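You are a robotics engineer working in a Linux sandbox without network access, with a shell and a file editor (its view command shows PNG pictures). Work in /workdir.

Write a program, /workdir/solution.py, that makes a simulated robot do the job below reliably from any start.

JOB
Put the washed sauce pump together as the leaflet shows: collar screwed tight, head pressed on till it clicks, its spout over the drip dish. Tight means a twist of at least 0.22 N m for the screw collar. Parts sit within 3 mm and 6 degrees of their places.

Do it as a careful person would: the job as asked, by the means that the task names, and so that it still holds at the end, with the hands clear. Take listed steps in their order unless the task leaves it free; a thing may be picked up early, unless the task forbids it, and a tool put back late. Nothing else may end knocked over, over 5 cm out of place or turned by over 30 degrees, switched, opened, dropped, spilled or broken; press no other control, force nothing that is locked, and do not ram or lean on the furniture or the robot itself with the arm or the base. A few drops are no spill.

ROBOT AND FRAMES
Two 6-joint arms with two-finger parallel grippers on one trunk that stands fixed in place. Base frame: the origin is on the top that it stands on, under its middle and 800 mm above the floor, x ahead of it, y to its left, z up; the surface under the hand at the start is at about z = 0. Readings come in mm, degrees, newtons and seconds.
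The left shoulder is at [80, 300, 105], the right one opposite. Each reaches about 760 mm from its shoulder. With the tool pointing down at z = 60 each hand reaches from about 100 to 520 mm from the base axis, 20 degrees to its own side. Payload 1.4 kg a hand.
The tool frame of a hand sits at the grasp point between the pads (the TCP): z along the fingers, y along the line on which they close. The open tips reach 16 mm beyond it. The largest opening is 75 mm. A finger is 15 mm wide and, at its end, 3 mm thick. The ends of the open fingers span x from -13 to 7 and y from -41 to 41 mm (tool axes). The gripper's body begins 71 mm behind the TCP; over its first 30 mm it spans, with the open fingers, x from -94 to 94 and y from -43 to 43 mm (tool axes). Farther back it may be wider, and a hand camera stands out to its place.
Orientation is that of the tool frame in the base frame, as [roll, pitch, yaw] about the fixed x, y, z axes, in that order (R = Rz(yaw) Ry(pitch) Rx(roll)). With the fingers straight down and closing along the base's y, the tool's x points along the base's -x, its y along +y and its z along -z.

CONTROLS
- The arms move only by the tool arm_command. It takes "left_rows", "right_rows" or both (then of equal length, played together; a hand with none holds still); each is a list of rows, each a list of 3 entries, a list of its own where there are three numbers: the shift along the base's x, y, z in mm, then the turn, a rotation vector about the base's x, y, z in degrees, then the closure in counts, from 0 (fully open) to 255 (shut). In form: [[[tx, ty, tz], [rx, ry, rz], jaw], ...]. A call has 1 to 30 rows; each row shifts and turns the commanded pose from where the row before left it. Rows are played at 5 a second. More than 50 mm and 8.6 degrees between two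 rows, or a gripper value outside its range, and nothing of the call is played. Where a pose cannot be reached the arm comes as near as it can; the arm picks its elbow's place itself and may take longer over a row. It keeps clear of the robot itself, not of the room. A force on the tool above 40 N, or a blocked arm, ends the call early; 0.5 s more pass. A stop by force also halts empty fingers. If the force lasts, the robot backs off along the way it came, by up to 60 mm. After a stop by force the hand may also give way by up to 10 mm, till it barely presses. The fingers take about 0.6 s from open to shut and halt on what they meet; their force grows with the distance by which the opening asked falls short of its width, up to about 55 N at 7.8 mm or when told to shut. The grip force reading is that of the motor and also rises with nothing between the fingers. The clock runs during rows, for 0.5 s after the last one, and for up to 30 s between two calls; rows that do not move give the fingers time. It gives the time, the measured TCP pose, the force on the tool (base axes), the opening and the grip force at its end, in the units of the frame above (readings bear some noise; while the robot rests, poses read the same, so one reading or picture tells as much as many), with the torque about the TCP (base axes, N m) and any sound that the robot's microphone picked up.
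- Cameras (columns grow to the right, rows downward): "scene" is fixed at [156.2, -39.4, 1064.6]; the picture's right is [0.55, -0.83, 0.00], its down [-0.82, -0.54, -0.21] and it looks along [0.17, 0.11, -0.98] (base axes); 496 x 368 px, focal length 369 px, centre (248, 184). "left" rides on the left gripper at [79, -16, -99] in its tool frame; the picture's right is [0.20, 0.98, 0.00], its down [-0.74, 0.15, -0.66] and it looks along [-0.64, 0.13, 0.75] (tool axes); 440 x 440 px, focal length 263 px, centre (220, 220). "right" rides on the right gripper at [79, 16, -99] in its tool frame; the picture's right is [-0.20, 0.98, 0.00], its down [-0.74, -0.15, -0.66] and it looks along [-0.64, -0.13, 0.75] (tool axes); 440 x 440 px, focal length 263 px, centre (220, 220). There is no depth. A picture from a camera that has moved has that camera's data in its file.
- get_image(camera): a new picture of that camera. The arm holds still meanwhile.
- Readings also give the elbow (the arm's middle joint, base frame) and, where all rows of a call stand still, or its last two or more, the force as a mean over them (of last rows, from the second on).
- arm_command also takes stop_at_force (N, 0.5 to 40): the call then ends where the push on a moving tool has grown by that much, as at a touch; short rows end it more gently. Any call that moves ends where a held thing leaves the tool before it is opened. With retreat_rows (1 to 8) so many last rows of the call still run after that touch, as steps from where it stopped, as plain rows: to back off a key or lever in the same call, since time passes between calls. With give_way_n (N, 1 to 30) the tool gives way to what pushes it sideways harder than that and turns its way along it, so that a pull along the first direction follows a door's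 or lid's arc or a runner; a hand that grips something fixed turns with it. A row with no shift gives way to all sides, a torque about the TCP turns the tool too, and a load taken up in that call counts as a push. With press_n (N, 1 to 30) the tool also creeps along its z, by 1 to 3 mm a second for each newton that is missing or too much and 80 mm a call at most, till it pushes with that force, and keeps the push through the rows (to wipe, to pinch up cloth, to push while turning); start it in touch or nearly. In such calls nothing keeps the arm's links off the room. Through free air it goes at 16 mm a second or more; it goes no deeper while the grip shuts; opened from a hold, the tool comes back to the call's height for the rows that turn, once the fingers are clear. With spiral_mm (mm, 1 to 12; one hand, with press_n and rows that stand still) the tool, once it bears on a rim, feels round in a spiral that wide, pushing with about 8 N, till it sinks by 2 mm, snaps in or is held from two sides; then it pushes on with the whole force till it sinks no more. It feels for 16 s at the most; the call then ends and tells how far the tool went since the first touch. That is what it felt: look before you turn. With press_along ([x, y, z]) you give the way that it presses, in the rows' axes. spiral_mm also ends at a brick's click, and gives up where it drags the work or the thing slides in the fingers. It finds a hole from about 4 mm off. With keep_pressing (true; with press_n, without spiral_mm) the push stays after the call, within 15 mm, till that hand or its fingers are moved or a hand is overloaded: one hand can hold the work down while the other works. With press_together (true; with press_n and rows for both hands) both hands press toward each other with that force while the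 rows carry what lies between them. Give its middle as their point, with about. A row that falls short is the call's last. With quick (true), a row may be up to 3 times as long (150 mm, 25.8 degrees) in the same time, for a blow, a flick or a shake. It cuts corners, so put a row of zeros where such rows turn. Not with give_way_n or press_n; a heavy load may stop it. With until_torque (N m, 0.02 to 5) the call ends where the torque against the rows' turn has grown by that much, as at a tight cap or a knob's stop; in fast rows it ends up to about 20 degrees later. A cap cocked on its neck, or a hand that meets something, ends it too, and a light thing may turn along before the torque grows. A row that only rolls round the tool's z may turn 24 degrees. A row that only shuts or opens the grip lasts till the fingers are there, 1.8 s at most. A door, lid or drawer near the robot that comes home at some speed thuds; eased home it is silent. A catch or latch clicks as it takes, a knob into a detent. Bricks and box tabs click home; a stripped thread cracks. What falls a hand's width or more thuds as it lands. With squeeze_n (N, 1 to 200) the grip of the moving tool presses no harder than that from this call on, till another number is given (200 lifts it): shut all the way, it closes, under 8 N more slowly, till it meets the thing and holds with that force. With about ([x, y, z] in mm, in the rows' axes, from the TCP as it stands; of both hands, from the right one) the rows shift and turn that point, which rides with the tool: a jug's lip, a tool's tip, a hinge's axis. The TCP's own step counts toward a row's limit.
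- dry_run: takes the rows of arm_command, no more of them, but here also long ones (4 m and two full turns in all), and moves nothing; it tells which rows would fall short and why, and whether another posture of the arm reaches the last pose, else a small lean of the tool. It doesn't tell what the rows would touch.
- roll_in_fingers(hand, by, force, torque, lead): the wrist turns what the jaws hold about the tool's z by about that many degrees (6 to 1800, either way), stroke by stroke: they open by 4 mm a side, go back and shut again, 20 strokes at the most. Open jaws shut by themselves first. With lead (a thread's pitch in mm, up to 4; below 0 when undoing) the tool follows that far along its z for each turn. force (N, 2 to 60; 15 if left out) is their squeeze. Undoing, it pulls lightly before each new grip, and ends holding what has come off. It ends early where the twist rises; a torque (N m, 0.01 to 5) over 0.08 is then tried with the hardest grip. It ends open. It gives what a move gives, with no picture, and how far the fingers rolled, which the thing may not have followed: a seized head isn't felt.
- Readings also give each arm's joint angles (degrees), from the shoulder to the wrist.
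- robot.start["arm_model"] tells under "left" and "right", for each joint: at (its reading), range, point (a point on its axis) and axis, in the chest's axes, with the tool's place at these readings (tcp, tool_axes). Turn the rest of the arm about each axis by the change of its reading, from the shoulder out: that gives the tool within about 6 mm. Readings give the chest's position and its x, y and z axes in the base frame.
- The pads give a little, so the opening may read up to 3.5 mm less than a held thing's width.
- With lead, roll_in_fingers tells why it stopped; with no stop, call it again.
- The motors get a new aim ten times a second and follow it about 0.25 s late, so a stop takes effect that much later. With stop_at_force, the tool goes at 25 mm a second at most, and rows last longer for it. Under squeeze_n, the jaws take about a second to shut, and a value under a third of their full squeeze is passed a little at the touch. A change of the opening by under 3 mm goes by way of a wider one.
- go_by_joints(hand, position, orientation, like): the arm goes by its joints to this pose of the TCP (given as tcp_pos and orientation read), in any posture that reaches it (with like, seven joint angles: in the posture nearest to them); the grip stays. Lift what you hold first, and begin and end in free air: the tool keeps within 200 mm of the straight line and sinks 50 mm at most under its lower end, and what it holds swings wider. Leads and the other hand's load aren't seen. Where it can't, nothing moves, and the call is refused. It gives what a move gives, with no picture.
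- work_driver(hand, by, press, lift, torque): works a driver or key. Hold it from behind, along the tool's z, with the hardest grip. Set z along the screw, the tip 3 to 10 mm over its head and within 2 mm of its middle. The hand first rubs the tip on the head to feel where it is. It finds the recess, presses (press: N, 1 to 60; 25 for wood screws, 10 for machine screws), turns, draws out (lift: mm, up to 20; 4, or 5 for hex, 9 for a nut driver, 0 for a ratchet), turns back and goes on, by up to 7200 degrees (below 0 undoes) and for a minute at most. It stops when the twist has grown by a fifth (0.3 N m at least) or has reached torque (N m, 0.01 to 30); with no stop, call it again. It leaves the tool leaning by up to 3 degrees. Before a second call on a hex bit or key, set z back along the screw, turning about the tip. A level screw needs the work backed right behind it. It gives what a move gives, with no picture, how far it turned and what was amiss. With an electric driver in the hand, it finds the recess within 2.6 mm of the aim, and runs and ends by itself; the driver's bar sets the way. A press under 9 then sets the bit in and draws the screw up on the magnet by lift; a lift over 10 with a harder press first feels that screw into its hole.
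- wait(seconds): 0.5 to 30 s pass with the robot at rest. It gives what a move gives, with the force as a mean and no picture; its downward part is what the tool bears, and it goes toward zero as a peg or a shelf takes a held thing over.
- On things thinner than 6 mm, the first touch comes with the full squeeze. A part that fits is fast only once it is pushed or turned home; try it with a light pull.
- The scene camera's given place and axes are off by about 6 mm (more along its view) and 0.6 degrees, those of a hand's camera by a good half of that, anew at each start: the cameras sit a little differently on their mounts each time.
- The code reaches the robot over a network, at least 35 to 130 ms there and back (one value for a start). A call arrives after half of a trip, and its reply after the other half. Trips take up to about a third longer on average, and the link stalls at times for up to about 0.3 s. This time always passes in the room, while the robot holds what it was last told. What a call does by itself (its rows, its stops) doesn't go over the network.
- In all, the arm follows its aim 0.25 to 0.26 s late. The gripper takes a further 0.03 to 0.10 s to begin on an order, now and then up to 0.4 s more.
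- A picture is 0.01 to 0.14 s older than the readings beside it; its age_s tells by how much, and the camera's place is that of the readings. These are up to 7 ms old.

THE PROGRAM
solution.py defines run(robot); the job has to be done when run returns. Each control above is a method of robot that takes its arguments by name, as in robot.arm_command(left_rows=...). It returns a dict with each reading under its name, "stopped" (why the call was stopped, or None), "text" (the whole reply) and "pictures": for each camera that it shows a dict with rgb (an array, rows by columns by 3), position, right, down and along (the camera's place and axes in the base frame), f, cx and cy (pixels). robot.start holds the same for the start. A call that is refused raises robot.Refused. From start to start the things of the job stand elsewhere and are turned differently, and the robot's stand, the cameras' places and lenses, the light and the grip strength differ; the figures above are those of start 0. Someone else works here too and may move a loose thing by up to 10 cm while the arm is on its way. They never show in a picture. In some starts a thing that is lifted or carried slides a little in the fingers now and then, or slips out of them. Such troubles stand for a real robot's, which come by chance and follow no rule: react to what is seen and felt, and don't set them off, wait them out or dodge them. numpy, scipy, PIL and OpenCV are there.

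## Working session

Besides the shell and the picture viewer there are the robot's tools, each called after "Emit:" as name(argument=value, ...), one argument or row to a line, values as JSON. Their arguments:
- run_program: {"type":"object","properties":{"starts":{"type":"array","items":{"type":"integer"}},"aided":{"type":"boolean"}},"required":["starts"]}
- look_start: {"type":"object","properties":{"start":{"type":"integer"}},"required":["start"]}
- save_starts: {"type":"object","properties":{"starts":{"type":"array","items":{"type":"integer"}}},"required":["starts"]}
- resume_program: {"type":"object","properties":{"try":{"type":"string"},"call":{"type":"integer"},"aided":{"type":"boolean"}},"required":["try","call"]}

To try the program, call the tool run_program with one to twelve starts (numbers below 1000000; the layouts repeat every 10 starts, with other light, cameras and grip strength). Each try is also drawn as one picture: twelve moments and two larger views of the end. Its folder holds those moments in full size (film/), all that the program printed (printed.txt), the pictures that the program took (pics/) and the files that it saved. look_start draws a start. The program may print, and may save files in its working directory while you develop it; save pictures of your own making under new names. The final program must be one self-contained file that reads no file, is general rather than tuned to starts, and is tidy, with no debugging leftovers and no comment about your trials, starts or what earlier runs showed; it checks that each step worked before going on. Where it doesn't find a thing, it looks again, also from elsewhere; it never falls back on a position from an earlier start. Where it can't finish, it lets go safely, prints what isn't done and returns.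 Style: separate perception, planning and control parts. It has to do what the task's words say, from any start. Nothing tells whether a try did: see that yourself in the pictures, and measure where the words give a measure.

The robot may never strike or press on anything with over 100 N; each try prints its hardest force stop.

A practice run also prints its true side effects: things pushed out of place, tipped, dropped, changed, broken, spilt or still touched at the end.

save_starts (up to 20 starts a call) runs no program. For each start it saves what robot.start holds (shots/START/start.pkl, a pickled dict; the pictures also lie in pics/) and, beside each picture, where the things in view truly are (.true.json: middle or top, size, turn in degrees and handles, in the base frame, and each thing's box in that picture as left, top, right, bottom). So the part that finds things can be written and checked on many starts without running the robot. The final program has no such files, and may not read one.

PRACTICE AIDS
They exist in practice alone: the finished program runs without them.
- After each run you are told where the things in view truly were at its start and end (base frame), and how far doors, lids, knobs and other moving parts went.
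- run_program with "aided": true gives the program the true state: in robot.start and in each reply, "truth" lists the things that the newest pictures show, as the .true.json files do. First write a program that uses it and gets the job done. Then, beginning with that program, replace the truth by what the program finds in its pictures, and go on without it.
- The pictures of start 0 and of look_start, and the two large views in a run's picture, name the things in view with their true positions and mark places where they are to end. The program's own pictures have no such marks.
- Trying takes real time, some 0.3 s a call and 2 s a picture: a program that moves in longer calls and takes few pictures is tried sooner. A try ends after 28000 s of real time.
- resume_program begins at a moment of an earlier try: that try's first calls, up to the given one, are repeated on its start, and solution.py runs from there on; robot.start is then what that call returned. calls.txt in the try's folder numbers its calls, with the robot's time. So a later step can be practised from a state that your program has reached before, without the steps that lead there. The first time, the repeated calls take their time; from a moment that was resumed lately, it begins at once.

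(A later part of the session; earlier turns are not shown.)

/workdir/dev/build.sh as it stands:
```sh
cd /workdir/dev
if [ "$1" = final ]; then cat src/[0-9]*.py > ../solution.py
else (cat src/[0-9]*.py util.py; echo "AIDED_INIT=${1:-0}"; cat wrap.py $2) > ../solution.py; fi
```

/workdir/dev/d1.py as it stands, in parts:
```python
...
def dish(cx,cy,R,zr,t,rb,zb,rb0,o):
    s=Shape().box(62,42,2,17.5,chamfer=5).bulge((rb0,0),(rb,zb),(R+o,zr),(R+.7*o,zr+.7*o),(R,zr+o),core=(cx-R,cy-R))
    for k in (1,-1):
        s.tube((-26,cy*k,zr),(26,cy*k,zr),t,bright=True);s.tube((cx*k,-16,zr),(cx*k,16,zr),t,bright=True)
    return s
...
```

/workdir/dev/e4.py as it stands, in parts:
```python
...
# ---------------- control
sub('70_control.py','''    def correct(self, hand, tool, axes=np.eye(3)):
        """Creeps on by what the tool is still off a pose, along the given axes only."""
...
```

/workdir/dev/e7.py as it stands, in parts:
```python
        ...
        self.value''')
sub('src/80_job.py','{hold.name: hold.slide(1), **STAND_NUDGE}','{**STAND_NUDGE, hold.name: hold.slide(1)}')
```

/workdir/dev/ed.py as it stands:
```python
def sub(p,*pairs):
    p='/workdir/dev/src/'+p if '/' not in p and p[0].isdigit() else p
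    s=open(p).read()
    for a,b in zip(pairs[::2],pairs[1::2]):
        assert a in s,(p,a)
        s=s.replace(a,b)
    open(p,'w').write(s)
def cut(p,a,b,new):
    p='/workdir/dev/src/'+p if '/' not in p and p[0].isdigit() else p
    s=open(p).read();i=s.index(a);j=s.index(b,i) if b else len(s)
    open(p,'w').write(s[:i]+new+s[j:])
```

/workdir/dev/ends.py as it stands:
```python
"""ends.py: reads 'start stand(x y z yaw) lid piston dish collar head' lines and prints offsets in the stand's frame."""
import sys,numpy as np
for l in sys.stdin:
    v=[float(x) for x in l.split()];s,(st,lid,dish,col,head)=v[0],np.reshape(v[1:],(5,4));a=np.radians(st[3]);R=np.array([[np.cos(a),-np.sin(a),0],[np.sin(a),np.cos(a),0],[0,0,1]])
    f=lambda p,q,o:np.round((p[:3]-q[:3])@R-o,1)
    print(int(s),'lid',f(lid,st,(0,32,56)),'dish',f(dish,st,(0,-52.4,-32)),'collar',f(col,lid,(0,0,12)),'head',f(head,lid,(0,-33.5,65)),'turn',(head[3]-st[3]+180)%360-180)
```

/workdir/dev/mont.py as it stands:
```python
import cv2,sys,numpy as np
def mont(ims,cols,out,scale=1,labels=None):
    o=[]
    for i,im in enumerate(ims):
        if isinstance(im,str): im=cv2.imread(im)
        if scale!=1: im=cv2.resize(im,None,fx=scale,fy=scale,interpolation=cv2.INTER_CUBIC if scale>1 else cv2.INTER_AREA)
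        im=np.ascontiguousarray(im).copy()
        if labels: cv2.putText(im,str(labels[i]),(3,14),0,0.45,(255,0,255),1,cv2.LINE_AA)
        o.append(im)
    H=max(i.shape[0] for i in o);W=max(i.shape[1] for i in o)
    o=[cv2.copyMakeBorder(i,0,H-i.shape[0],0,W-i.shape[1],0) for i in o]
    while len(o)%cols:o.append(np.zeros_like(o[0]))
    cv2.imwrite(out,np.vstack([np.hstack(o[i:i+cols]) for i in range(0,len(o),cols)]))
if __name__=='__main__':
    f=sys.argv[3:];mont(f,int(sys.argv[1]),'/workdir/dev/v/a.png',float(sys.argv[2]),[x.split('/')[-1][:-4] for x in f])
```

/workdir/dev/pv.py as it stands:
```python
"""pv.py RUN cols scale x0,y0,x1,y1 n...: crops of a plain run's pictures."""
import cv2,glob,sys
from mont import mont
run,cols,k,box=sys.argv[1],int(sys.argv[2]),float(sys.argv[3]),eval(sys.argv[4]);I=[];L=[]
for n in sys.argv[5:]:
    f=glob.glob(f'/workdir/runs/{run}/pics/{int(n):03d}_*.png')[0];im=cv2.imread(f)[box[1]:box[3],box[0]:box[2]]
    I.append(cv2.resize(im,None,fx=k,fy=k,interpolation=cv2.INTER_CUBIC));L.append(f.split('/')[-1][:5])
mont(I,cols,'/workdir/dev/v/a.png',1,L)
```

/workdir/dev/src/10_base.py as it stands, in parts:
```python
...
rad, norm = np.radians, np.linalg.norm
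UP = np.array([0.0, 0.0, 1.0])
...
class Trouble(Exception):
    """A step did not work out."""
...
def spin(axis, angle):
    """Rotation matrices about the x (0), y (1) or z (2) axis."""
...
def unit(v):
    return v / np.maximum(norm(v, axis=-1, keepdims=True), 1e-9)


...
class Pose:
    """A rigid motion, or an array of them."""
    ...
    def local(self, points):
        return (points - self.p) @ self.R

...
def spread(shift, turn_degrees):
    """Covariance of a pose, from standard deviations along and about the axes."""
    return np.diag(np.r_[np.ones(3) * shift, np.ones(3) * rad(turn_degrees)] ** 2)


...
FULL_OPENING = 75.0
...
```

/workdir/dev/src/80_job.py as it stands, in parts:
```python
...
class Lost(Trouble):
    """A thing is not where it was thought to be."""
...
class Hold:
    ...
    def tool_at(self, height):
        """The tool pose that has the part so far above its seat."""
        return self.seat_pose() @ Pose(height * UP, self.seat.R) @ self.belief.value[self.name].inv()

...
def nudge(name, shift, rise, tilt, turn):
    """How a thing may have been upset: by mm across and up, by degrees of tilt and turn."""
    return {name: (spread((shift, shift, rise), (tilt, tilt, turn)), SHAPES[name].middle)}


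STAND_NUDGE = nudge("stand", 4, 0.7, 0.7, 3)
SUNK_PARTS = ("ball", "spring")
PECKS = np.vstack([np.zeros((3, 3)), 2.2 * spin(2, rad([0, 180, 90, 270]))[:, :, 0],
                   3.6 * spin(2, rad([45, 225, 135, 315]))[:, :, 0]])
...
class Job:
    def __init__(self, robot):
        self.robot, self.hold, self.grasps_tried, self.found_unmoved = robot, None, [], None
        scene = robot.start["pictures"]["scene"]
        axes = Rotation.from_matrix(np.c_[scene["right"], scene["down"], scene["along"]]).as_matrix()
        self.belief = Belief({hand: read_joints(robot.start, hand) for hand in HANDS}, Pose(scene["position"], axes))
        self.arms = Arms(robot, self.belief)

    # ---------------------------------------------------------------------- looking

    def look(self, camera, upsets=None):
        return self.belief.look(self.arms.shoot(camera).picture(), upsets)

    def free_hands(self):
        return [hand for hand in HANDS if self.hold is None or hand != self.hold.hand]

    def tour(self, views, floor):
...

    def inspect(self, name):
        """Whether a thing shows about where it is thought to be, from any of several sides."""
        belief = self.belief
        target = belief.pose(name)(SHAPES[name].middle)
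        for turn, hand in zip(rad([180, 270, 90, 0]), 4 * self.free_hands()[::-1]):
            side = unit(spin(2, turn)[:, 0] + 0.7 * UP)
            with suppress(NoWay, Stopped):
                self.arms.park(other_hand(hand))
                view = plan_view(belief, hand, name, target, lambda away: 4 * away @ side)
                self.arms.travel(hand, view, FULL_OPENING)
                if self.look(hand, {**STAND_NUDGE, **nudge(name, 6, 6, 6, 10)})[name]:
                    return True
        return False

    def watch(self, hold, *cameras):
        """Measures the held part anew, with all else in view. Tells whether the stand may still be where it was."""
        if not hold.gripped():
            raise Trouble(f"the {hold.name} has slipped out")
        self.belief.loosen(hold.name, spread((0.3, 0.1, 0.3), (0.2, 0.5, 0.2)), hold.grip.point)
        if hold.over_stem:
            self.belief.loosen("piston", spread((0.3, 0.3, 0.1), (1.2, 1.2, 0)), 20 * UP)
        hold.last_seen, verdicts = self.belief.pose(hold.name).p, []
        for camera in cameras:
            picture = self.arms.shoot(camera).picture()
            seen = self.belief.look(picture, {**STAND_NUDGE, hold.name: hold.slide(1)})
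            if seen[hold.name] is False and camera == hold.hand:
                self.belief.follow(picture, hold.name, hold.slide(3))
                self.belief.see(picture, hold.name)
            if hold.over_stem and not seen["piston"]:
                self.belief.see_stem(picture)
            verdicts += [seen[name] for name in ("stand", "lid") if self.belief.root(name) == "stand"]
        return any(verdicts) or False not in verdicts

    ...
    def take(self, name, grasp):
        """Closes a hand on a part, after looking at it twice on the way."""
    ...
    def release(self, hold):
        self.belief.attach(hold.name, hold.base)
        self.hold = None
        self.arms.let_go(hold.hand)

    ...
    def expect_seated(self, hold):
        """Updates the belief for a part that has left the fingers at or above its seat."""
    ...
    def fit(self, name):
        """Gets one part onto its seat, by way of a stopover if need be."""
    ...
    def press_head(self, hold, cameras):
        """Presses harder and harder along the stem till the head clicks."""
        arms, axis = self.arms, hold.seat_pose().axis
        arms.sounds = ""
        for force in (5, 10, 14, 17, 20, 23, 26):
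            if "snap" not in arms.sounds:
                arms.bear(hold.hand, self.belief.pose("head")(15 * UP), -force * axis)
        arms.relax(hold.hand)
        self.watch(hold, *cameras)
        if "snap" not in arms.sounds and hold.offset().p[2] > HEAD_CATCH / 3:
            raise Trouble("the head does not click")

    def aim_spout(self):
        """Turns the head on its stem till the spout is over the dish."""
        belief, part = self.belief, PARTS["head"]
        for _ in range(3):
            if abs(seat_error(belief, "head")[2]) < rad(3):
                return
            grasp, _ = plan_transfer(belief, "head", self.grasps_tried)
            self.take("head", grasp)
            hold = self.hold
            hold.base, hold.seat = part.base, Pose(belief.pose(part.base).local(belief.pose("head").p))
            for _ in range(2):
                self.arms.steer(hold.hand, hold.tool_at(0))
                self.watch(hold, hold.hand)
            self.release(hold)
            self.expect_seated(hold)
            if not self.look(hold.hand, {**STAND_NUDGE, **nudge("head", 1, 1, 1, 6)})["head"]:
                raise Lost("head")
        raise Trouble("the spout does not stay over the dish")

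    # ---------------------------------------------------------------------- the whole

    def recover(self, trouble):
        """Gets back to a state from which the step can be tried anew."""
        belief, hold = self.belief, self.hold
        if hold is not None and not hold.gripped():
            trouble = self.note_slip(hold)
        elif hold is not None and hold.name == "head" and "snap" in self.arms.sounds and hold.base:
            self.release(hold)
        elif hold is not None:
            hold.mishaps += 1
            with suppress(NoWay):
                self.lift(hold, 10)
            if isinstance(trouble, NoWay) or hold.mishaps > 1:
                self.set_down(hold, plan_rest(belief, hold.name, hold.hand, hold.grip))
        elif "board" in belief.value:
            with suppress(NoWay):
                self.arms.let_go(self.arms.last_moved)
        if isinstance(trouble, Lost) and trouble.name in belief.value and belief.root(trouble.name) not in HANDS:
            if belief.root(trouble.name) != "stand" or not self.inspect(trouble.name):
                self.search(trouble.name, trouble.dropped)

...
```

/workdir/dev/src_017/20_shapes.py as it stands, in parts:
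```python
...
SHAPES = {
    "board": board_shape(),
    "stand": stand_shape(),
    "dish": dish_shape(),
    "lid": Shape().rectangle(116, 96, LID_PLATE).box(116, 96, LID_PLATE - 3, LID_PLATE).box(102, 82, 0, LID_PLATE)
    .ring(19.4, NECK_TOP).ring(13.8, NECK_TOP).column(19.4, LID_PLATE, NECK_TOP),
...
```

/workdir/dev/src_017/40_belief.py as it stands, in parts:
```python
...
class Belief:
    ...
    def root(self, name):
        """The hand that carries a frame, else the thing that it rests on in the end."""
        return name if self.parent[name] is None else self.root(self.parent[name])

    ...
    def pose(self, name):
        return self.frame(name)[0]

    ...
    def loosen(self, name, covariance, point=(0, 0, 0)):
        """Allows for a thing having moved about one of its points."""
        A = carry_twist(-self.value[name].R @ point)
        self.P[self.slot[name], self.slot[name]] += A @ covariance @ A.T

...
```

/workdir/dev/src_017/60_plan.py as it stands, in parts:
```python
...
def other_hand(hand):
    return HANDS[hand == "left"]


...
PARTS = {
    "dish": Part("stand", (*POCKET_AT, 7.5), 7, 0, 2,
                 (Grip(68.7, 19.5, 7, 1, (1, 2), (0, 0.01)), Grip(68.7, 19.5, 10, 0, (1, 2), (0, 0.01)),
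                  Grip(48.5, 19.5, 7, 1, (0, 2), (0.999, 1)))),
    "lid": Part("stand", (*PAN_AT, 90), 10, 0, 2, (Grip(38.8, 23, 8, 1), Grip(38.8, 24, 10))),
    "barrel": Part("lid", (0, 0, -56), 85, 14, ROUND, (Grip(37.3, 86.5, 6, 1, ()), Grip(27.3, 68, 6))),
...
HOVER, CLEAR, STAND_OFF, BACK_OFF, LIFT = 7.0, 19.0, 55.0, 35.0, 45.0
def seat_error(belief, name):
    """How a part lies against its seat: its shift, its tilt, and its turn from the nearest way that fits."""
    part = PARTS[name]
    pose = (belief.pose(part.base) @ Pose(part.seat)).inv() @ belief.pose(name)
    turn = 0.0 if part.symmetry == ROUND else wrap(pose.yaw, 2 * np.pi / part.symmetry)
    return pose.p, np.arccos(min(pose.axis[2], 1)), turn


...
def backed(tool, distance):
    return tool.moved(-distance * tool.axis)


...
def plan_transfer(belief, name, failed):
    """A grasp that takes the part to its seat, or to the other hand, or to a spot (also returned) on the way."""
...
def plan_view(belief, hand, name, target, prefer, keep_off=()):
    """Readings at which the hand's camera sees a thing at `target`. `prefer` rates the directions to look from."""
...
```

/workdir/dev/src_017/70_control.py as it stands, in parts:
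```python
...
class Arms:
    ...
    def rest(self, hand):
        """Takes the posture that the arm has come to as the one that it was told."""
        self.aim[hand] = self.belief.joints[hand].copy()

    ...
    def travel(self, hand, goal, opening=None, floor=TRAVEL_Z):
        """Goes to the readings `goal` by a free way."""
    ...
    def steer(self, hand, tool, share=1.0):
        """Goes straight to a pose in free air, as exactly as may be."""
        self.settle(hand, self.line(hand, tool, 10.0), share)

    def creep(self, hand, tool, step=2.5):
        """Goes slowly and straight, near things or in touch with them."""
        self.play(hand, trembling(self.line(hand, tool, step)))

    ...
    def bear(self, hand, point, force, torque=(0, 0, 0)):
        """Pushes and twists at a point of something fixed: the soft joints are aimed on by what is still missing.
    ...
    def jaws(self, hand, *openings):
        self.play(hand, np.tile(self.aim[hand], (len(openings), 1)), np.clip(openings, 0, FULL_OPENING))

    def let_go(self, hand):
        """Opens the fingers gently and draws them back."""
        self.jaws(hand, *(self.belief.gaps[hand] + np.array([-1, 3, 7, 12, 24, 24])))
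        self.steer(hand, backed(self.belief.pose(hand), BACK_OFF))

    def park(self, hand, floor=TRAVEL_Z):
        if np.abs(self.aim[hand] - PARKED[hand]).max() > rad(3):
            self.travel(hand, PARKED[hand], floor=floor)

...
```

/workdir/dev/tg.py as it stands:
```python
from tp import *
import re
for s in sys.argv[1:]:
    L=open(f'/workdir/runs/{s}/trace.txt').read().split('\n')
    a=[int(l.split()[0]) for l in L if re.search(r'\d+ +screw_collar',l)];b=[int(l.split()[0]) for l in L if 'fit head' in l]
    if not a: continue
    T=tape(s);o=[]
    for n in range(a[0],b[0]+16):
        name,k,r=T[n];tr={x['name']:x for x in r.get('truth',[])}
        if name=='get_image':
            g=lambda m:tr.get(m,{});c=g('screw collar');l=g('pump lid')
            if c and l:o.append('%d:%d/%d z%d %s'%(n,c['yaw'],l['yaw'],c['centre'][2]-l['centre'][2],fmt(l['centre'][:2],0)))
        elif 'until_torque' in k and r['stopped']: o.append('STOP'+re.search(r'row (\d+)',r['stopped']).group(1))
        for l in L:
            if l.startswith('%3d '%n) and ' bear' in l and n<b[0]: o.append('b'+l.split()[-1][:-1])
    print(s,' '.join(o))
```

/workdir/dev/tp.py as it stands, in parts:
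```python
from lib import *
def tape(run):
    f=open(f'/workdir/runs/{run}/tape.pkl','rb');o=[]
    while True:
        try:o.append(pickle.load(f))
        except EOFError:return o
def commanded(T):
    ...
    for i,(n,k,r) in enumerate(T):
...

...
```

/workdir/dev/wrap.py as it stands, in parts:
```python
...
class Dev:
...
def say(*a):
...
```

View /workdir/dev/v/a.png

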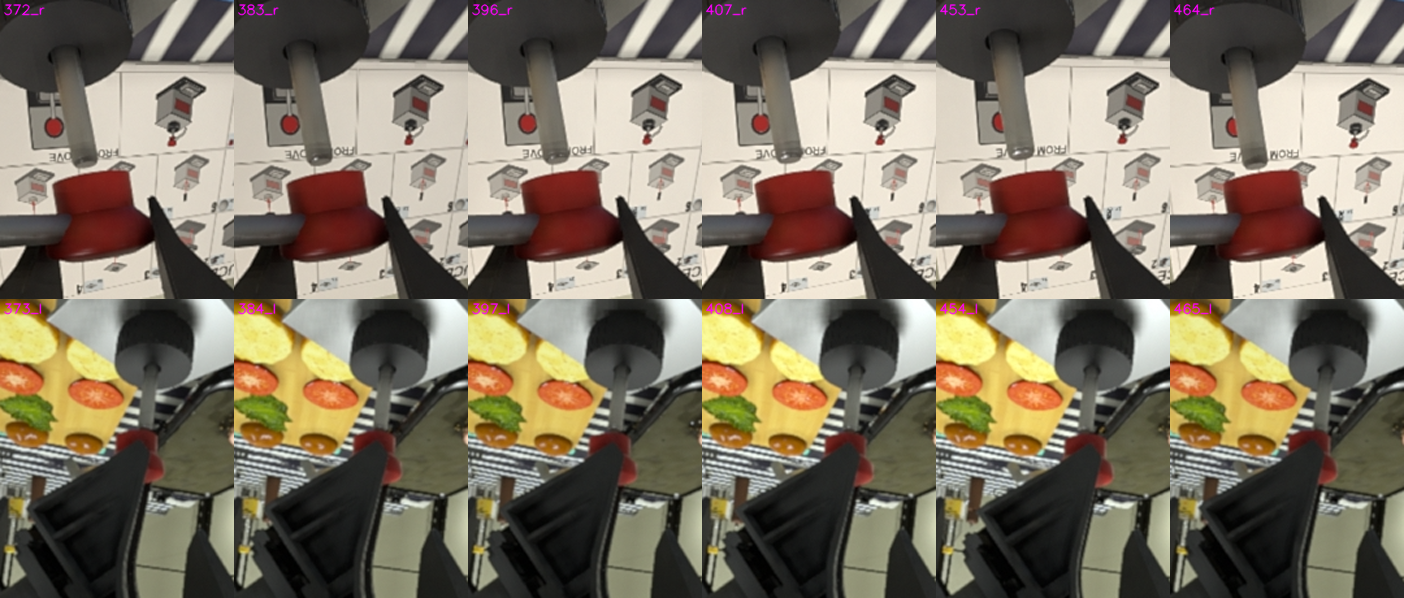

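```bash
cd /workdir/dev && python3 - <<'E'
from ed import *
sub('70_control.py','''        """Opens the fingers gently and draws them back."""
        self.jaws(hand, *(self.belief.gaps[hand] + np.array([-1, 3, 7, 12, 24, 24])))
        self.steer(hand, backed(self.belief.pose(hand), BACK_OFF))
''','''        """Opens the fingers gently and draws them straight back, from wherever that lets them go."""
        self.jaws(hand, *(self.belief.gaps[hand] + np.array([-1, 3, 7, 12, 24, 24])))
        self.rest(hand)
        self.steer(hand, backed(self.belief.pose(hand), BACK_OFF))
''')
cut('80_job.py','    def inspect(','    def watch(','''    def inspect(self, name, upset, steepness):
        """Whether a thing shows about where it is thought to be, from any of several sides."""
        belief = self.belief
        target = belief.pose(name)(SHAPES[name].middle)
        for turn, hand in zip(rad([180, 270, 90, 0]), 4 * self.free_hands()[::-1]):
            side = unit(spin(2, turn)[:, 0] + steepness * UP)
            with suppress(NoWay, Stopped):
                self.arms.park(other_hand(hand))
                view = plan_view(belief, hand, name, target, lambda away: 4 * away @ side)
                self.arms.travel(hand, view, FULL_OPENING)
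                if self.look(hand, {**STAND_NUDGE, **upset})[name]:
                    return True
        return False

''')
sub('80_job.py','''            if belief.root(trouble.name) != "stand" or not self.inspect(trouble.name):
''','''            upset = nudge(trouble.name, 6, 6, 6, 10)
            if belief.root(trouble.name) != "stand" or not self.inspect(trouble.name, upset, 0.7):
''','''        for force in (5, 10, 14, 17, 20, 23, 26):
            if "snap" not in arms.sounds:
                arms.bear(hold.hand, self.belief.pose("head")(15 * UP), -force * axis)
''','''        with suppress(Stopped):
            for force in (5, 10, 14, 17, 20, 23, 26):
                if "snap" not in arms.sounds:
                    arms.bear(hold.hand, self.belief.pose("head")(15 * UP), -force * axis)
''','''STAND_NUDGE = nudge("stand", 4, 0.7, 0.7, 3)
''','''STAND_NUDGE = nudge("stand", 4, 0.7, 0.7, 3)
HEAD_SWIVEL = {"head": (spread(1.5, (1.5, 1.5, 20)), 10 * UP)}
''')
cut('80_job.py','    def aim_spout(','    # ------','''    def aim_spout(self):
        """Looks at the head with the hands clear, and turns it on its stem till the spout is over the dish."""
        belief, part = self.belief, PARTS["head"]
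        self.fit("head")
        for _ in range(4):
            belief.loosen("head", spread(0.5, (0.5, 0.5, 2)), 10 * UP)
            if not self.inspect("head", HEAD_SWIVEL, 1.5):
                raise Lost("head")
            if abs(seat_error(belief, "head")[2]) < rad(3):
                return
            self.take("head", plan_transfer(belief, "head", self.grasps_tried)[0])
            hold = self.hold
            hold.base, hold.seat = part.base, Pose(belief.pose(part.base).local(belief.pose("head").p))
            for _ in range(2):
                self.arms.creep(hold.hand, hold.tool_at(0))
                self.watch(hold, hold.hand)
            self.release(hold)
            self.expect_seated(hold)
            self.look(hold.hand, HEAD_SWIVEL)
        raise Trouble("the spout does not stay over the dish")

''')
E
cat > x_turn.py <<'E'

_bring = Job.bring
def _b(job, hold, base, seat, *a):
    if hold.name == 'head' and base and not hasattr(Dev, 'turned'):
        Dev.turned = 1; k = int(abs(job.robot.start['pictures']['scene']['position'][0]) * 10) % 4
        seat = seat @ Pose(R=spin(2, rad([14, -14, 7, -24][k]))); say('MISAIM', [14, -14, 7, -24][k])
    _bring(job, hold, base, seat, *a)
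Job.bring = _b
E
grep -n "def rest" -A3 src/70_control.py; sh build.sh 0 x_turn.py; python3 fake.py 3 & python3 fake.py 0; wait; grep -A60 aim_spout /tmp/fake3/trace.txt | grep -v " \. [lr] " | cut -c1-130 | head -30
```

```text
71:    def rest(self, hand):
72-        """Takes the posture that the arm has come to as the one that it was told."""
73-        self.aim[hand] = self.belief.joints[hand].copy()
74-
0 t 538 pics 114 calls 286 cpu 32
3 t 556 pics 119 calls 302 cpu 40
283  523 aim_spout
283  523  fit head
283  523    truth stand [355.0, -119.0, 98.0] -25.0 0 belief off (-1.5 -0.6 0.1) rel (353.4 -119.6 48.1)(0.0 0.2)-25
283  523    truth lid [456.0, 228.0, 68.0] -107.0 5 belief off (-88.8 -318.7 84.5) rel (-0.0 32.0 90.0)(-0.0 0.0)0
283  523    truth barrel [433.0, 106.0, 98.0] 75.0 0 belief off (-65.9 -196.6 28.0) rel (-0.0 0.0 -56.0)(-0.0 -0.0)10
283  523    truth ball [269.0, 38.0, 61.0] 54.0 0
283  523    truth spring [269.0, 78.0, 74.0] 25.0 0
283  523    truth piston [494.0, -11.0, 86.0] -76.0 0 belief off (-126.7 -79.7 93.5) rel (0.0 0.0 60.0)(0.0 0.0)0
283  523    truth dish [269.0, 268.0, 64.0] 73.0 0 belief off (62.3 -435.1 1.6) rel (-0.0 -52.4 7.5)(-0.0 0.0)-0
283  523    truth collar [365.0, 118.0, 64.0] -2.0 0 belief off (2.2 -208.7 102.0) rel (-0.0 -0.0 18.0)(0.0 -0.0)30
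283  523    truth head [329.0, 222.0, 80.0] -6.0 1 belief off (17.4 -338.8 136.6) rel (0.0 32.0 152.0)(-0.0 0.0)-14
283  523    truth board [344.0, 155.0, 66.0] -96.0 0 belief off (-0.0 0.0 0.0) rel (344.0 155.0 48.0)(-0.0 0.0)-96
283  523  inspect head . 1.50
284  527   plan_view right head . .
286  530   look r stan:0.90/108 lid:0.90/30 head:0.90/115 dish:0.90/186 coll:0.90/57
286  530  -> inspect True 
286  530  plan_transfer head .
286  530  -> plan_transfer [right m15.2 w39 b4 lean-36,None] 0.2s
286  530  take head right m15.2 w39 b4 lean-36
288  533   look r boar:0.90/107 stan:0.90/69 lid:0.90/64 head:0.90/114 pist:0.90/14 coll:0.90/95
290  537   look r boar:0.90/104 stan:0.90/71 lid:0.90/70 head:0.90/114 pist:0.90/16 coll:0.90/95
294  544  look r boar:0.90/106 stan:0.90/59 lid:0.90/70 head:0.90/106 pist:0.90/18 coll:0.90/93
296  545  look r boar:0.90/106 stan:0.90/59 lid:0.90/70 head:0.90/106 pist:0.90/18 coll:0.90/93
296  545  release head@(-0.0 0.0 0.0)(0.0 0.0)-0
298  551  -> release None head 
299  551  look r boar:0.90/118 stan:0.90/57 lid:0.90/71 head:0.90/115 pist:0.90/16 coll:0.90/94
299  551  inspect head . 1.50
299  551   plan_view right head . .
301  553   look r stan:0.90/59 lid:0.90/29 head:0.90/117 dish:0.90/51 coll:0.90/79
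301  553  -> inspect True 
```

Emit:
run_program(
  starts=[63,60,64,65],
  aided=true,
)

```text
start 63: the program ran to its end; ended at 877 s after 406 calls; force stops 0; side effects: none; picture: runs/022_start63/film.png
truly, at the start (base frame, mm): sauce pump stand middle [355.0, -119.0, 98.0], turned -25.0 degrees; pump lid middle [456.0, 228.0, 68.0], turned -107.0 degrees; pump barrel middle [433.0, 106.0, 98.0], turned 75.0 degrees; valve ball middle [269.0, 38.0, 61.0], turned 54.0 degrees; return spring middle [269.0, 78.0, 74.0], turned 25.0 degrees; piston middle [494.0, -11.0, 86.0], turned -76.0 degrees; drip dish middle [269.0, 268.0, 64.0], turned 73.0 degrees; screw collar middle [365.0, 118.0, 64.0], turned -2.0 degrees; pump head middle [329.0, 222.0, 80.0], turned -6.0 degrees; bun bottom middle [371.0, -317.0, 28.0]; tongs middle [507.0, 389.0, 63.0], turned -2.0 degrees; kitchen timer middle [290.0, 400.0, 65.0], turned -65.0 degrees; bun bottom middle [268.0, -318.0, 28.0]; pump drying board middle [344.0, 155.0, 66.0], turned -96.0 degrees; tomato slice middle [395.0, -430.0, 22.0]; tomato slice middle [260.0, -444.0, 22.0]
truly, at the end (base frame, mm): sauce pump stand middle [355.0, -119.0, 98.0], turned -25.0 degrees; pump lid middle [368.0, -90.0, 154.0], turned 155.0 degrees; piston middle [367.0, -91.0, 180.0], turned -42.0 degrees; drip dish middle [334.0, -165.0, 66.0], turned -24.0 degrees; screw collar middle [368.0, -90.0, 166.0], turned -19.0 degrees; pump head middle [354.0, -121.0, 218.0], turned -25.0 degrees; tomato slice middle [260.0, -444.0, 22.0]; bun bottom middle [268.0, -318.0, 28.0]; bun bottom middle [371.0, -317.0, 28.0]; bamboo board middle [326.0, -480.0, 10.0], turned -85.0 degrees; tomato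 slice middle [395.0, -430.0, 22.0]; lettuce leaf middle [287.0, -546.0, 21.0], its own corners [[262.0, -495.0, 19.0], [236.0, -579.0, 21.0], [327.0, -574.0, 27.0], [326.0, -499.0, 23.0]], 100% lying open; lettuce leaf middle [288.0, -551.0, 25.0], its own corners [[247.0, -515.0, 23.0], [239.0, -568.0, 23.0], [322.0, -599.0, 38.0], [321.0, -513.0, 26.0]], 100% lying open; dial middle [290.0, 400.0, 96.0], turned to 0.0 degrees (shut 0.0, open 355.0); kitchen timer middle [290.0, 400.0, 65.0], turned -65.0 degrees; bun top middle [291.0, -663.0, 31.0]
truly, parts that move: drip tray slides from 0 (shut) to 85 (open) mm: 0 at the start, 0 to 0 on the way, 0 at the end; dial turns from 0 (shut) to 355 (open) degrees: 0 at the start, 0 to 0 on the way, 0 at the end

start 60: the program ran to its end; ended at 755 s after 344 calls; force stops 0; side effects: none; picture: runs/022_start60/film.png
truly, at the start (base frame, mm): sauce pump stand middle [314.0, -145.0, 97.0], turned -97.0 degrees; pump lid middle [509.0, 227.0, 68.0], turned 60.0 degrees; pump barrel middle [524.0, -59.0, 63.0], turned -173.0 degrees; return spring middle [398.0, 302.0, 68.0], turned -128.0 degrees; piston middle [470.0, -85.0, 86.0], turned -155.0 degrees; drip dish middle [284.0, 197.0, 64.0], turned 83.0 degrees; screw collar middle [283.0, 19.0, 63.0], turned 178.0 degrees; pump head middle [370.0, 205.0, 80.0], turned 0.0 degrees; bun bottom middle [421.0, -317.0, 28.0]; dial middle [340.0, 400.0, 96.0], turned to 0.0 degrees (shut 0.0, open 355.0); bun bottom middle [318.0, -318.0, 28.0]; kitchen timer middle [340.0, 400.0, 65.0], turned -65.0 degrees; pump drying board middle [392.0, 140.0, 66.0], turned -90.0 degrees; tomato slice middle [445.0, -430.0, 22.0]; tongs middle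 [557.0, 389.0, 63.0], turned -2.0 degrees; tomato slice middle [310.0, -444.0, 22.0]
truly, at the end (base frame, mm): sauce pump stand middle [314.0, -146.0, 97.0], turned -97.0 degrees; pump lid middle [345.0, -152.0, 152.0], turned 82.0 degrees; piston middle [345.0, -154.0, 179.0], turned 177.0 degrees; drip dish middle [262.0, -139.0, 65.0], turned 83.0 degrees; screw collar middle [345.0, -152.0, 165.0], turned -169.0 degrees; pump head middle [312.0, -151.0, 217.0], turned -98.0 degrees; tomato slice middle [310.0, -444.0, 22.0]; bun bottom middle [318.0, -318.0, 28.0]; bamboo board middle [376.0, -480.0, 10.0], turned -85.0 degrees; lettuce leaf middle [337.0, -546.0, 21.0], its own corners [[312.0, -495.0, 19.0], [286.0, -579.0, 21.0], [377.0, -574.0, 27.0], [376.0, -499.0, 23.0]], 100% lying open; lettuce leaf middle [338.0, -551.0, 25.0], its own corners [[297.0, -515.0, 23.0], [289.0, -568.0, 23.0], [372.0, -599.0, 38.0], [371.0, -513.0, 26.0]], 100% lying open; bun bottom middle [421.0, -317.0, 28.0]; tomato slice middle [445.0, -430.0, 22.0]; kitchen timer middle [340.0, 400.0, 65.0], turned -65.0 degrees; bun top middle [341.0, -663.0, 31.0]; pump drying board middle [392.0, 140.0, 66.0], turned -90.0 degrees
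truly, parts that move: dial turns from 0 (shut) to 355 (open) degrees: 0 at the start, 0 to 0 on the way, 0 at the end

start 64: the program ran to its end; ended at 744 s after 350 calls; force stops 0; side effects: none; picture: runs/022_start64/film.png
truly, at the start (base frame, mm): sauce pump stand middle [313.0, -106.0, 98.0], turned 174.0 degrees; pump lid middle [453.0, 203.0, 69.0], turned -92.0 degrees; pump barrel middle [551.0, -20.0, 92.0], turned -71.0 degrees; valve ball middle [378.0, 217.0, 61.0], turned -59.0 degrees; return spring middle [337.0, 128.0, 74.0], turned 172.0 degrees; piston middle [572.0, 33.0, 86.0], turned 144.0 degrees; drip dish middle [266.0, 186.0, 64.0], turned -99.0 degrees; screw collar middle [282.0, 55.0, 64.0], turned 126.0 degrees; pump head middle [312.0, 297.0, 62.0], turned -78.0 degrees; bun bottom middle [421.0, -317.0, 28.0]; dial middle [340.0, 400.0, 96.0], turned to 0.0 degrees (shut 0.0, open 355.0); bun bottom middle [318.0, -318.0, 28.0]; kitchen timer middle [340.0, 400.0, 65.0], turned -65.0 degrees; pump drying board middle [383.0, 150.0, 66.0], turned -92.0 degrees; tomato slice middle [445.0, -430.0, 22.0]; tongs middle [557.0, 389.0, 63.0], turned -2.0 degrees
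truly, at the end (base frame, mm): sauce pump stand middle [313.0, -106.0, 98.0], turned 174.0 degrees; pump lid middle [311.0, -139.0, 153.0], turned 173.0 degrees; piston middle [312.0, -140.0, 180.0], turned 112.0 degrees; drip dish middle [319.0, -55.0, 67.0], turned 174.0 degrees; screw collar middle [312.0, -139.0, 166.0], turned 97.0 degrees; pump head middle [316.0, -107.0, 217.0], turned 174.0 degrees; tomato slice middle [310.0, -444.0, 22.0]; bun bottom middle [318.0, -318.0, 28.0]; bamboo board middle [376.0, -480.0, 10.0], turned -85.0 degrees; lettuce leaf middle [337.0, -546.0, 21.0], its own corners [[312.0, -495.0, 19.0], [286.0, -579.0, 21.0], [377.0, -574.0, 27.0], [376.0, -499.0, 23.0]], 100% lying open; lettuce leaf middle [338.0, -551.0, 25.0], its own corners [[297.0, -515.0, 23.0], [289.0, -568.0, 23.0], [372.0, -599.0, 38.0], [371.0, -513.0, 26.0]], 100% lying open; dial middle [340.0, 400.0, 96.0], turned to 0.0 degrees (shut 0.0, open 355.0); bun bottom middle [421.0, -317.0, 28.0]; tomato slice middle [445.0, -430.0, 22.0]; kitchen timer middle [340.0, 400.0, 65.0], turned -65.0 degrees; bun top middle [341.0, -663.0, 31.0]
truly, parts that move: dial turns from 0 (shut) to 355 (open) degrees: 0 at the start, 0 to 0 on the way, 0 at the end

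start 65: the program ran to its end; ended at 795 s after 373 calls; force stops 0; side effects: none; picture: runs/022_start65/film.png
truly, at the start (base frame, mm): sauce pump stand middle [325.0, -211.0, 96.0], turned -27.0 degrees; pump lid middle [410.0, 145.0, 69.0], turned -90.0 degrees; pump barrel middle [496.0, -133.0, 92.0], turned -111.0 degrees; return spring middle [354.0, 255.0, 68.0], turned 176.0 degrees; piston middle [509.0, -68.0, 86.0], turned 45.0 degrees; drip dish middle [271.0, 264.0, 58.0], turned 4.0 degrees; screw collar middle [232.0, 60.0, 64.0], turned -91.0 degrees; pump head middle [283.0, 149.0, 68.0], turned 100.0 degrees; bun bottom middle [371.0, -367.0, 28.0]; dial middle [290.0, 350.0, 96.0], turned to 0.0 degrees (shut 0.0, open 355.0); tongs middle [507.0, 339.0, 63.0], turned -2.0 degrees; kitchen timer middle [290.0, 350.0, 65.0], turned -65.0 degrees; bun bottom middle [268.0, -368.0, 28.0]; tomato slice middle [395.0, -480.0, 22.0]; pump drying board middle [342.0, 90.0, 66.0], turned -90.0 degrees; tomato slice middle [260.0, -494.0, 22.0]
truly, at the end (base frame, mm): sauce pump stand middle [325.0, -212.0, 96.0], turned -27.0 degrees; pump lid middle [340.0, -187.0, 153.0], turned 152.0 degrees; piston middle [339.0, -190.0, 180.0], turned 96.0 degrees; drip dish middle [302.0, -257.0, 62.0], turned -27.0 degrees; screw collar middle [340.0, -188.0, 166.0], turned 169.0 degrees; pump head middle [324.0, -222.0, 216.0], turned -28.0 degrees; bun bottom middle [268.0, -368.0, 28.0]; tomato slice middle [260.0, -494.0, 22.0]; bun bottom middle [371.0, -367.0, 28.0]; dial middle [290.0, 350.0, 96.0], turned to 0.0 degrees (shut 0.0, open 355.0); tomato slice middle [395.0, -480.0, 22.0]; bamboo board middle [326.0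, -530.0, 10.0], turned -85.0 degrees; kitchen timer middle [290.0, 350.0, 65.0], turned -65.0 degrees; lettuce leaf middle [287.0, -596.0, 21.0], its own corners [[262.0, -545.0, 19.0], [236.0, -629.0, 21.0], [327.0, -624.0, 27.0], [326.0, -549.0, 23.0]], 100% lying open; lettuce leaf middle [288.0, -601.0, 25.0], its own corners [[247.0, -565.0, 23.0], [239.0, -618.0, 23.0], [322.0, -649.0, 38.0], [321.0, -563.0, 26.0]], 100% lying open; tongs middle [507.0, 339.0, 63.0], turned -2.0 degrees
truly, parts that move: dial turns from 0 (shut) to 355 (open) degrees: 0 at the start, 0 to 0 on the way, 0 at the end; drip tray slides from 0 (shut) to 85 (open) mm: 0 at the start, 0 to 0 on the way, 0 at the end
```

```bash
cd /workdir/dev; sh build.sh final; cp -r src src_022; for s in 63 60 64 65; do echo "== $s"; sed -n '/ fit head/,$p' ../runs/022_start$s/trace.txt | grep "MISAIM\|-> align\|-> sink\|!!\|inspect\|take\|UPSET\|truth \(head\|stand\)\|release head" | cut -c1-125; done
```

```text
== 63
358  781  take head right m14.1 w39 b4 lean-50
362  790   UPSET head (4.3 0.3 -0.2) (-0.1 -0.0 -2.7)
367  800    MISAIM -24
371  809   UPSET stand (-1.4 1.5 -0.4) (-1.0 -1.3 0.9)
376  820    -> align None head@(0.6 0.4 20.0)(0.2 -0.2)0 
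377  822    -> sink True head@(1.9 0.9 8.8)(0.6 -0.5)-0 
383  834   release head@(0.6 -1.0 0.6)(-0.5 0.3)0
387  840   truth stand [355.0, -119.0, 98.0] -25.0 0 belief off (-0.6 -1.8 1.7) rel (354.3 -120.2 49.7)(0.6 0.0)-25
387  840   truth head [343.0, -113.0, 218.0] -47.0 3 belief off (1.6 -0.5 0.6) rel (0.7 34.1 151.9)(-0.5 0.7)-24
387  840    truth stand [355.0, -119.0, 98.0] -25.0 0 belief off (-0.6 -1.8 1.7) rel (354.3 -120.2 49.7)(0.6 0.0)-25
387  840    truth head [343.0, -113.0, 218.0] -47.0 3 belief off (1.6 -0.5 0.6) rel (0.7 34.1 151.9)(-0.5 0.7)-24
387  840  inspect head . 1.50
390  847  -> inspect True 
390  847  take head right m14.7 w39 b4 lean-36
400  865  release head@(0.6 0.8 1.4)(0.6 -0.4)-0
403  870  inspect head . 1.50
405  873  -> inspect True 
406  877   truth stand [355.0, -119.0, 98.0] -25.0 0 belief off (-1.7 -1.0 1.4) rel (353.2 -119.6 49.4)(0.5 0.1)-25
406  877   truth head [354.0, -121.0, 218.0] -25.0 2 belief off (-0.1 -0.6 -1.0) rel (0.7 33.2 151.1)(0.0 0.5)-0
== 60
294  654  take head left m14.0 w39 b4 lean-50
297  662   UPSET head (0.6 -0.2 0.0) (0.2 -0.0 -1.4)
303  674    MISAIM -14
313  694    -> align None head@(0.4 -0.7 20.7)(0.1 0.1)0 
316  701    -> sink True head@(0.2 2.4 8.4)(1.0 -1.1)0 
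321  711    UPSET head (2.2 0.1 -1.5) (-0.1 0.8 0.1)
321  711   release head@(-2.3 -0.2 -0.6)(-0.0 1.2)0
325  717   truth stand [314.0, -146.0, 97.0] -97.0 2 belief off (-3.3 3.6 1.3) rel (310.7 -140.2 48.4)(2.5 -0.0)-97
325  717   truth head [313.0, -144.0, 218.0] -109.0 5 belief off (-2.6 4.1 -0.1) rel (0.4 31.4 152.9)(0.2 0.1)-14
325  717    truth stand [314.0, -146.0, 97.0] -97.0 2 belief off (-3.3 3.6 1.3) rel (310.7 -140.2 48.4)(2.5 -0.0)-97
325  717    truth head [313.0, -144.0, 218.0] -109.0 5 belief off (-2.6 4.1 -0.1) rel (0.4 31.4 152.9)(0.2 0.1)-14
325  717  inspect head . 1.50
328  726  -> inspect True 
328  726  take head right m15.1 w39 b4 lean-36
338  744  release head@(-0.2 2.2 0.2)(0.3 0.7)-0
341  750  inspect head . 1.50
343  752  -> inspect True 
344  755   truth stand [314.0, -146.0, 97.0] -97.0 2 belief off (-3.2 3.7 1.2) rel (310.7 -140.4 48.2)(2.1 0.1)-97
344  755   truth head [312.0, -151.0, 217.0] -98.0 4 belief off (-1.4 2.9 -0.1) rel (1.7 33.2 152.2)(-0.2 0.7)-1
== 64
302  650  take head left m13.9 w39 b4 lean-43
311  668    MISAIM -14
314  677   UPSET stand (1.2 -0.7 -0.0) (-0.0 0.5 -2.4)
318  680     UPSET head (1.4 -0.1 -0.7) (0.8 -0.4 0.3)
320  686    -> align None head@(0.5 0.0 19.2)(0.0 -0.1)-0 
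321  689    -> sink True head@(-0.7 1.0 8.6)(0.6 0.3)-0 
327  700   release head@(-0.2 1.3 -0.7)(0.1 0.0)0
331  707   truth stand [313.0, -106.0, 98.0] 174.0 2 belief off (-3.9 -1.7 1.1) rel (308.1 -107.0 49.1)(0.8 1.2)173
331  707   truth head [325.0, -109.0, 217.0] 159.0 1 belief off (-5.5 -2.1 -0.7) rel (-1.0 33.8 151.8)(1.6 0.9)-13
331  707    truth stand [313.0, -106.0, 98.0] 174.0 2 belief off (-3.9 -1.7 1.1) rel (308.1 -107.0 49.1)(0.8 1.2)173
331  707    truth head [325.0, -109.0, 217.0] 159.0 1 belief off (-5.5 -2.1 -0.7) rel (-1.0 33.8 151.8)(1.6 0.9)-13
331  707  inspect head . 1.50
334  715   UPSET head (1.5 0.5 0.9) (-1.1 1.1 -1.3)
334  715  -> inspect True 
334  715  take head right m15.2 w39 b4 lean-36
344  731  release head@(-1.5 -0.6 0.7)(-0.8 0.8)-1
347  737  inspect head . 1.50
349  740  -> inspect True 
350  744   truth stand [313.0, -106.0, 98.0] 174.0 2 belief off (-5.5 -2.6 1.4) rel (306.4 -108.0 49.4)(0.7 1.2)173
350  744   truth head [316.0, -107.0, 217.0] 174.0 2 belief off (-6.9 -3.9 1.5) rel (-0.6 34.3 152.3)(-0.6 0.5)2
== 65
323  698  take head right m13.2 w39 b4 lean-43
328  710   UPSET head (0.6 0.5 0.0) (0.1 0.2 -2.9)
334  721    MISAIM -24
343  741    -> align None head@(-0.2 0.3 20.5)(-0.0 -0.0)0 
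344  744    -> sink True head@(1.8 1.5 8.1)(0.7 -0.7)-0 
349  754    UPSET stand (-3.0 3.4 0.3) (-1.3 0.2 -1.2)
349  754    UPSET head (-0.3 -0.2 -0.5) (0.3 -2.1 -0.2)
350  754   release head@(0.6 0.8 -0.2)(1.9 0.2)1
353  760   UPSET stand (2.5 -2.9 -0.4) (1.6 -0.6 1.5)
354  760   truth stand [325.0, -212.0, 96.0] -27.0 3 belief off (1.7 -1.3 1.2) rel (326.6 -210.5 47.2)(3.2 0.1)-27
354  760   truth head [313.0, -212.0, 216.0] -54.0 6 belief off (2.9 -1.1 -1.2) rel (0.5 32.8 153.4)(4.2 -0.4)-23
354  760    truth stand [325.0, -212.0, 96.0] -27.0 3 belief off (1.7 -1.3 1.2) rel (326.6 -210.5 47.2)(3.2 0.1)-27
354  760    truth head [313.0, -212.0, 216.0] -54.0 6 belief off (2.9 -1.1 -1.2) rel (0.5 32.8 153.4)(4.2 -0.4)-23
354  760  inspect head . 1.50
357  768  -> inspect True 
357  768  take head right m14.8 w39 b4 lean-36
367  783  release head@(0.8 1.6 0.6)(0.2 0.1)-0
370  789  inspect head . 1.50
372  792  -> inspect True 
373  795   truth stand [325.0, -212.0, 96.0] -27.0 3 belief off (0.7 -1.1 1.5) rel (325.5 -210.0 47.6)(3.6 0.3)-27
373  795   truth head [324.0, -222.0, 216.0] -28.0 3 belief off (1.7 0.1 -0.4) rel (1.1 32.0 152.1)(0.2 -0.2)-2
```

```bash
cd /workdir/dev && python3 tg.py 022_start63 022_start60 022_start64 022_start65 | sed 's/ ([0-9 -]*)//g' | awk '{printf "%s ",$1; for(i=NF-24;i<=NF;i++) printf "%s ",$i; print ""}'; sed -n '/ tighten/,/-> tighten/p' ../runs/022_start60/trace.txt | cut -c1-170
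```

```text
022_start63 z14 342:-3/155 z12 STOP4 348:-17/156 z12 b-0.03 b-0.09 b-0.22 b-0.30 b-0.27 b-0.26 b-0.32 360:-19/155 z12 362:-19/155 z12 367:-19/155 z12 370:-19/155 z12 371:-19/155 z12 373:-19/155 z12 
022_start60 z15 274:48/82 z14 280:-62/82 z13 STOP17 286:-166/83 z13 b-0.12 b-0.24 b-0.28 b-0.34 b-0.36 297:-169/82 z13 299:-169/82 z13 303:-169/82 z13 306:-169/82 z13 307:-169/82 z13 309:-169/82 z13 
022_start64 z14 286:118/173 z12 STOP5 292:99/175 z13 b-0.07 b-0.14 b-0.27 b-0.26 b-0.24 b-0.32 b-0.40 305:96/173 z13 307:96/173 z13 311:96/173 z13 314:96/173 z13 315:96/173 z13 317:96/173 z13 
022_start65 z16 297:136/152 z15 303:27/153 z14 309:-82/152 z14 STOP17 315:171/152 z13 b-0.18 b-0.28 b-0.26 b-0.27 b-0.37 326:169/152 z13 328:169/152 z13 334:169/152 z13 337:169/152 z13 338:169/152 z13 
286  632  tighten right .
287  635   . r 10 at (338.6 -146.7 173.1) lag (-4.9 -4.6 -0.6) (-1.5 0.6 1.4) F (-0.4 0.5 1.0) T (-0.18 0.16 0.12) gap 51.0 55.2   
287  635   bear (-0.02 0.07 -2.00) (-0.00 0.02 -0.44) => (0.40 -0.50 -1.00) (0.18 -0.16 -0.12)
288  638   . r 10 at (338.5 -147.1 172.7) lag (-1.7 -1.9 3.0) (-1.0 -0.4 2.4) F (0.0 -0.2 2.2) T (-0.24 0.24 0.24) gap 51.0 54.4   
288  638   bear (-0.02 0.07 -2.00) (-0.00 0.02 -0.44) => (-0.00 0.20 -2.20) (0.24 -0.25 -0.24)
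289  641   . r 10 at (338.6 -147.3 172.7) lag (0.8 2.0 4.5) (-0.2 -1.2 3.0) F (0.5 0.5 4.0) T (-0.24 0.12 0.28) gap 51.0 54.4   
289  641   bear (-0.02 0.07 -2.00) (-0.00 0.02 -0.44) => (-0.50 -0.50 -4.00) (0.24 -0.14 -0.28)
290  643   . r 10 at (338.8 -147.5 173.0) lag (-2.3 2.6 0.7) (-0.5 -0.0 3.4) F (-0.5 1.1 0.1) T (-0.31 0.08 0.34) gap 51.0 54.4   
290  643   bear (-0.02 0.07 -2.00) (-0.00 0.02 -0.44) => (0.50 -1.10 -0.10) (0.32 -0.08 -0.34)
291  646   . r 10 at (338.6 -147.6 172.7) lag (2.7 4.8 6.3) (0.4 -1.8 3.0) F (0.8 0.6 4.5) T (-0.27 0.17 0.36) gap 51.0 54.6   
291  646   bear (-0.02 0.07 -2.00) (-0.00 0.02 -0.44) => (-0.80 -0.60 -4.50) (0.27 -0.19 -0.36)
292  648   . r 10 at (338.4 -147.1 173.0) lag (-0.2 0.5 0.4) (0.1 -0.2 0.3) F (1.3 1.3 1.6) T (-0.22 0.27 -0.01) gap 51.0 54.4   
292  648  -> tighten True 
```

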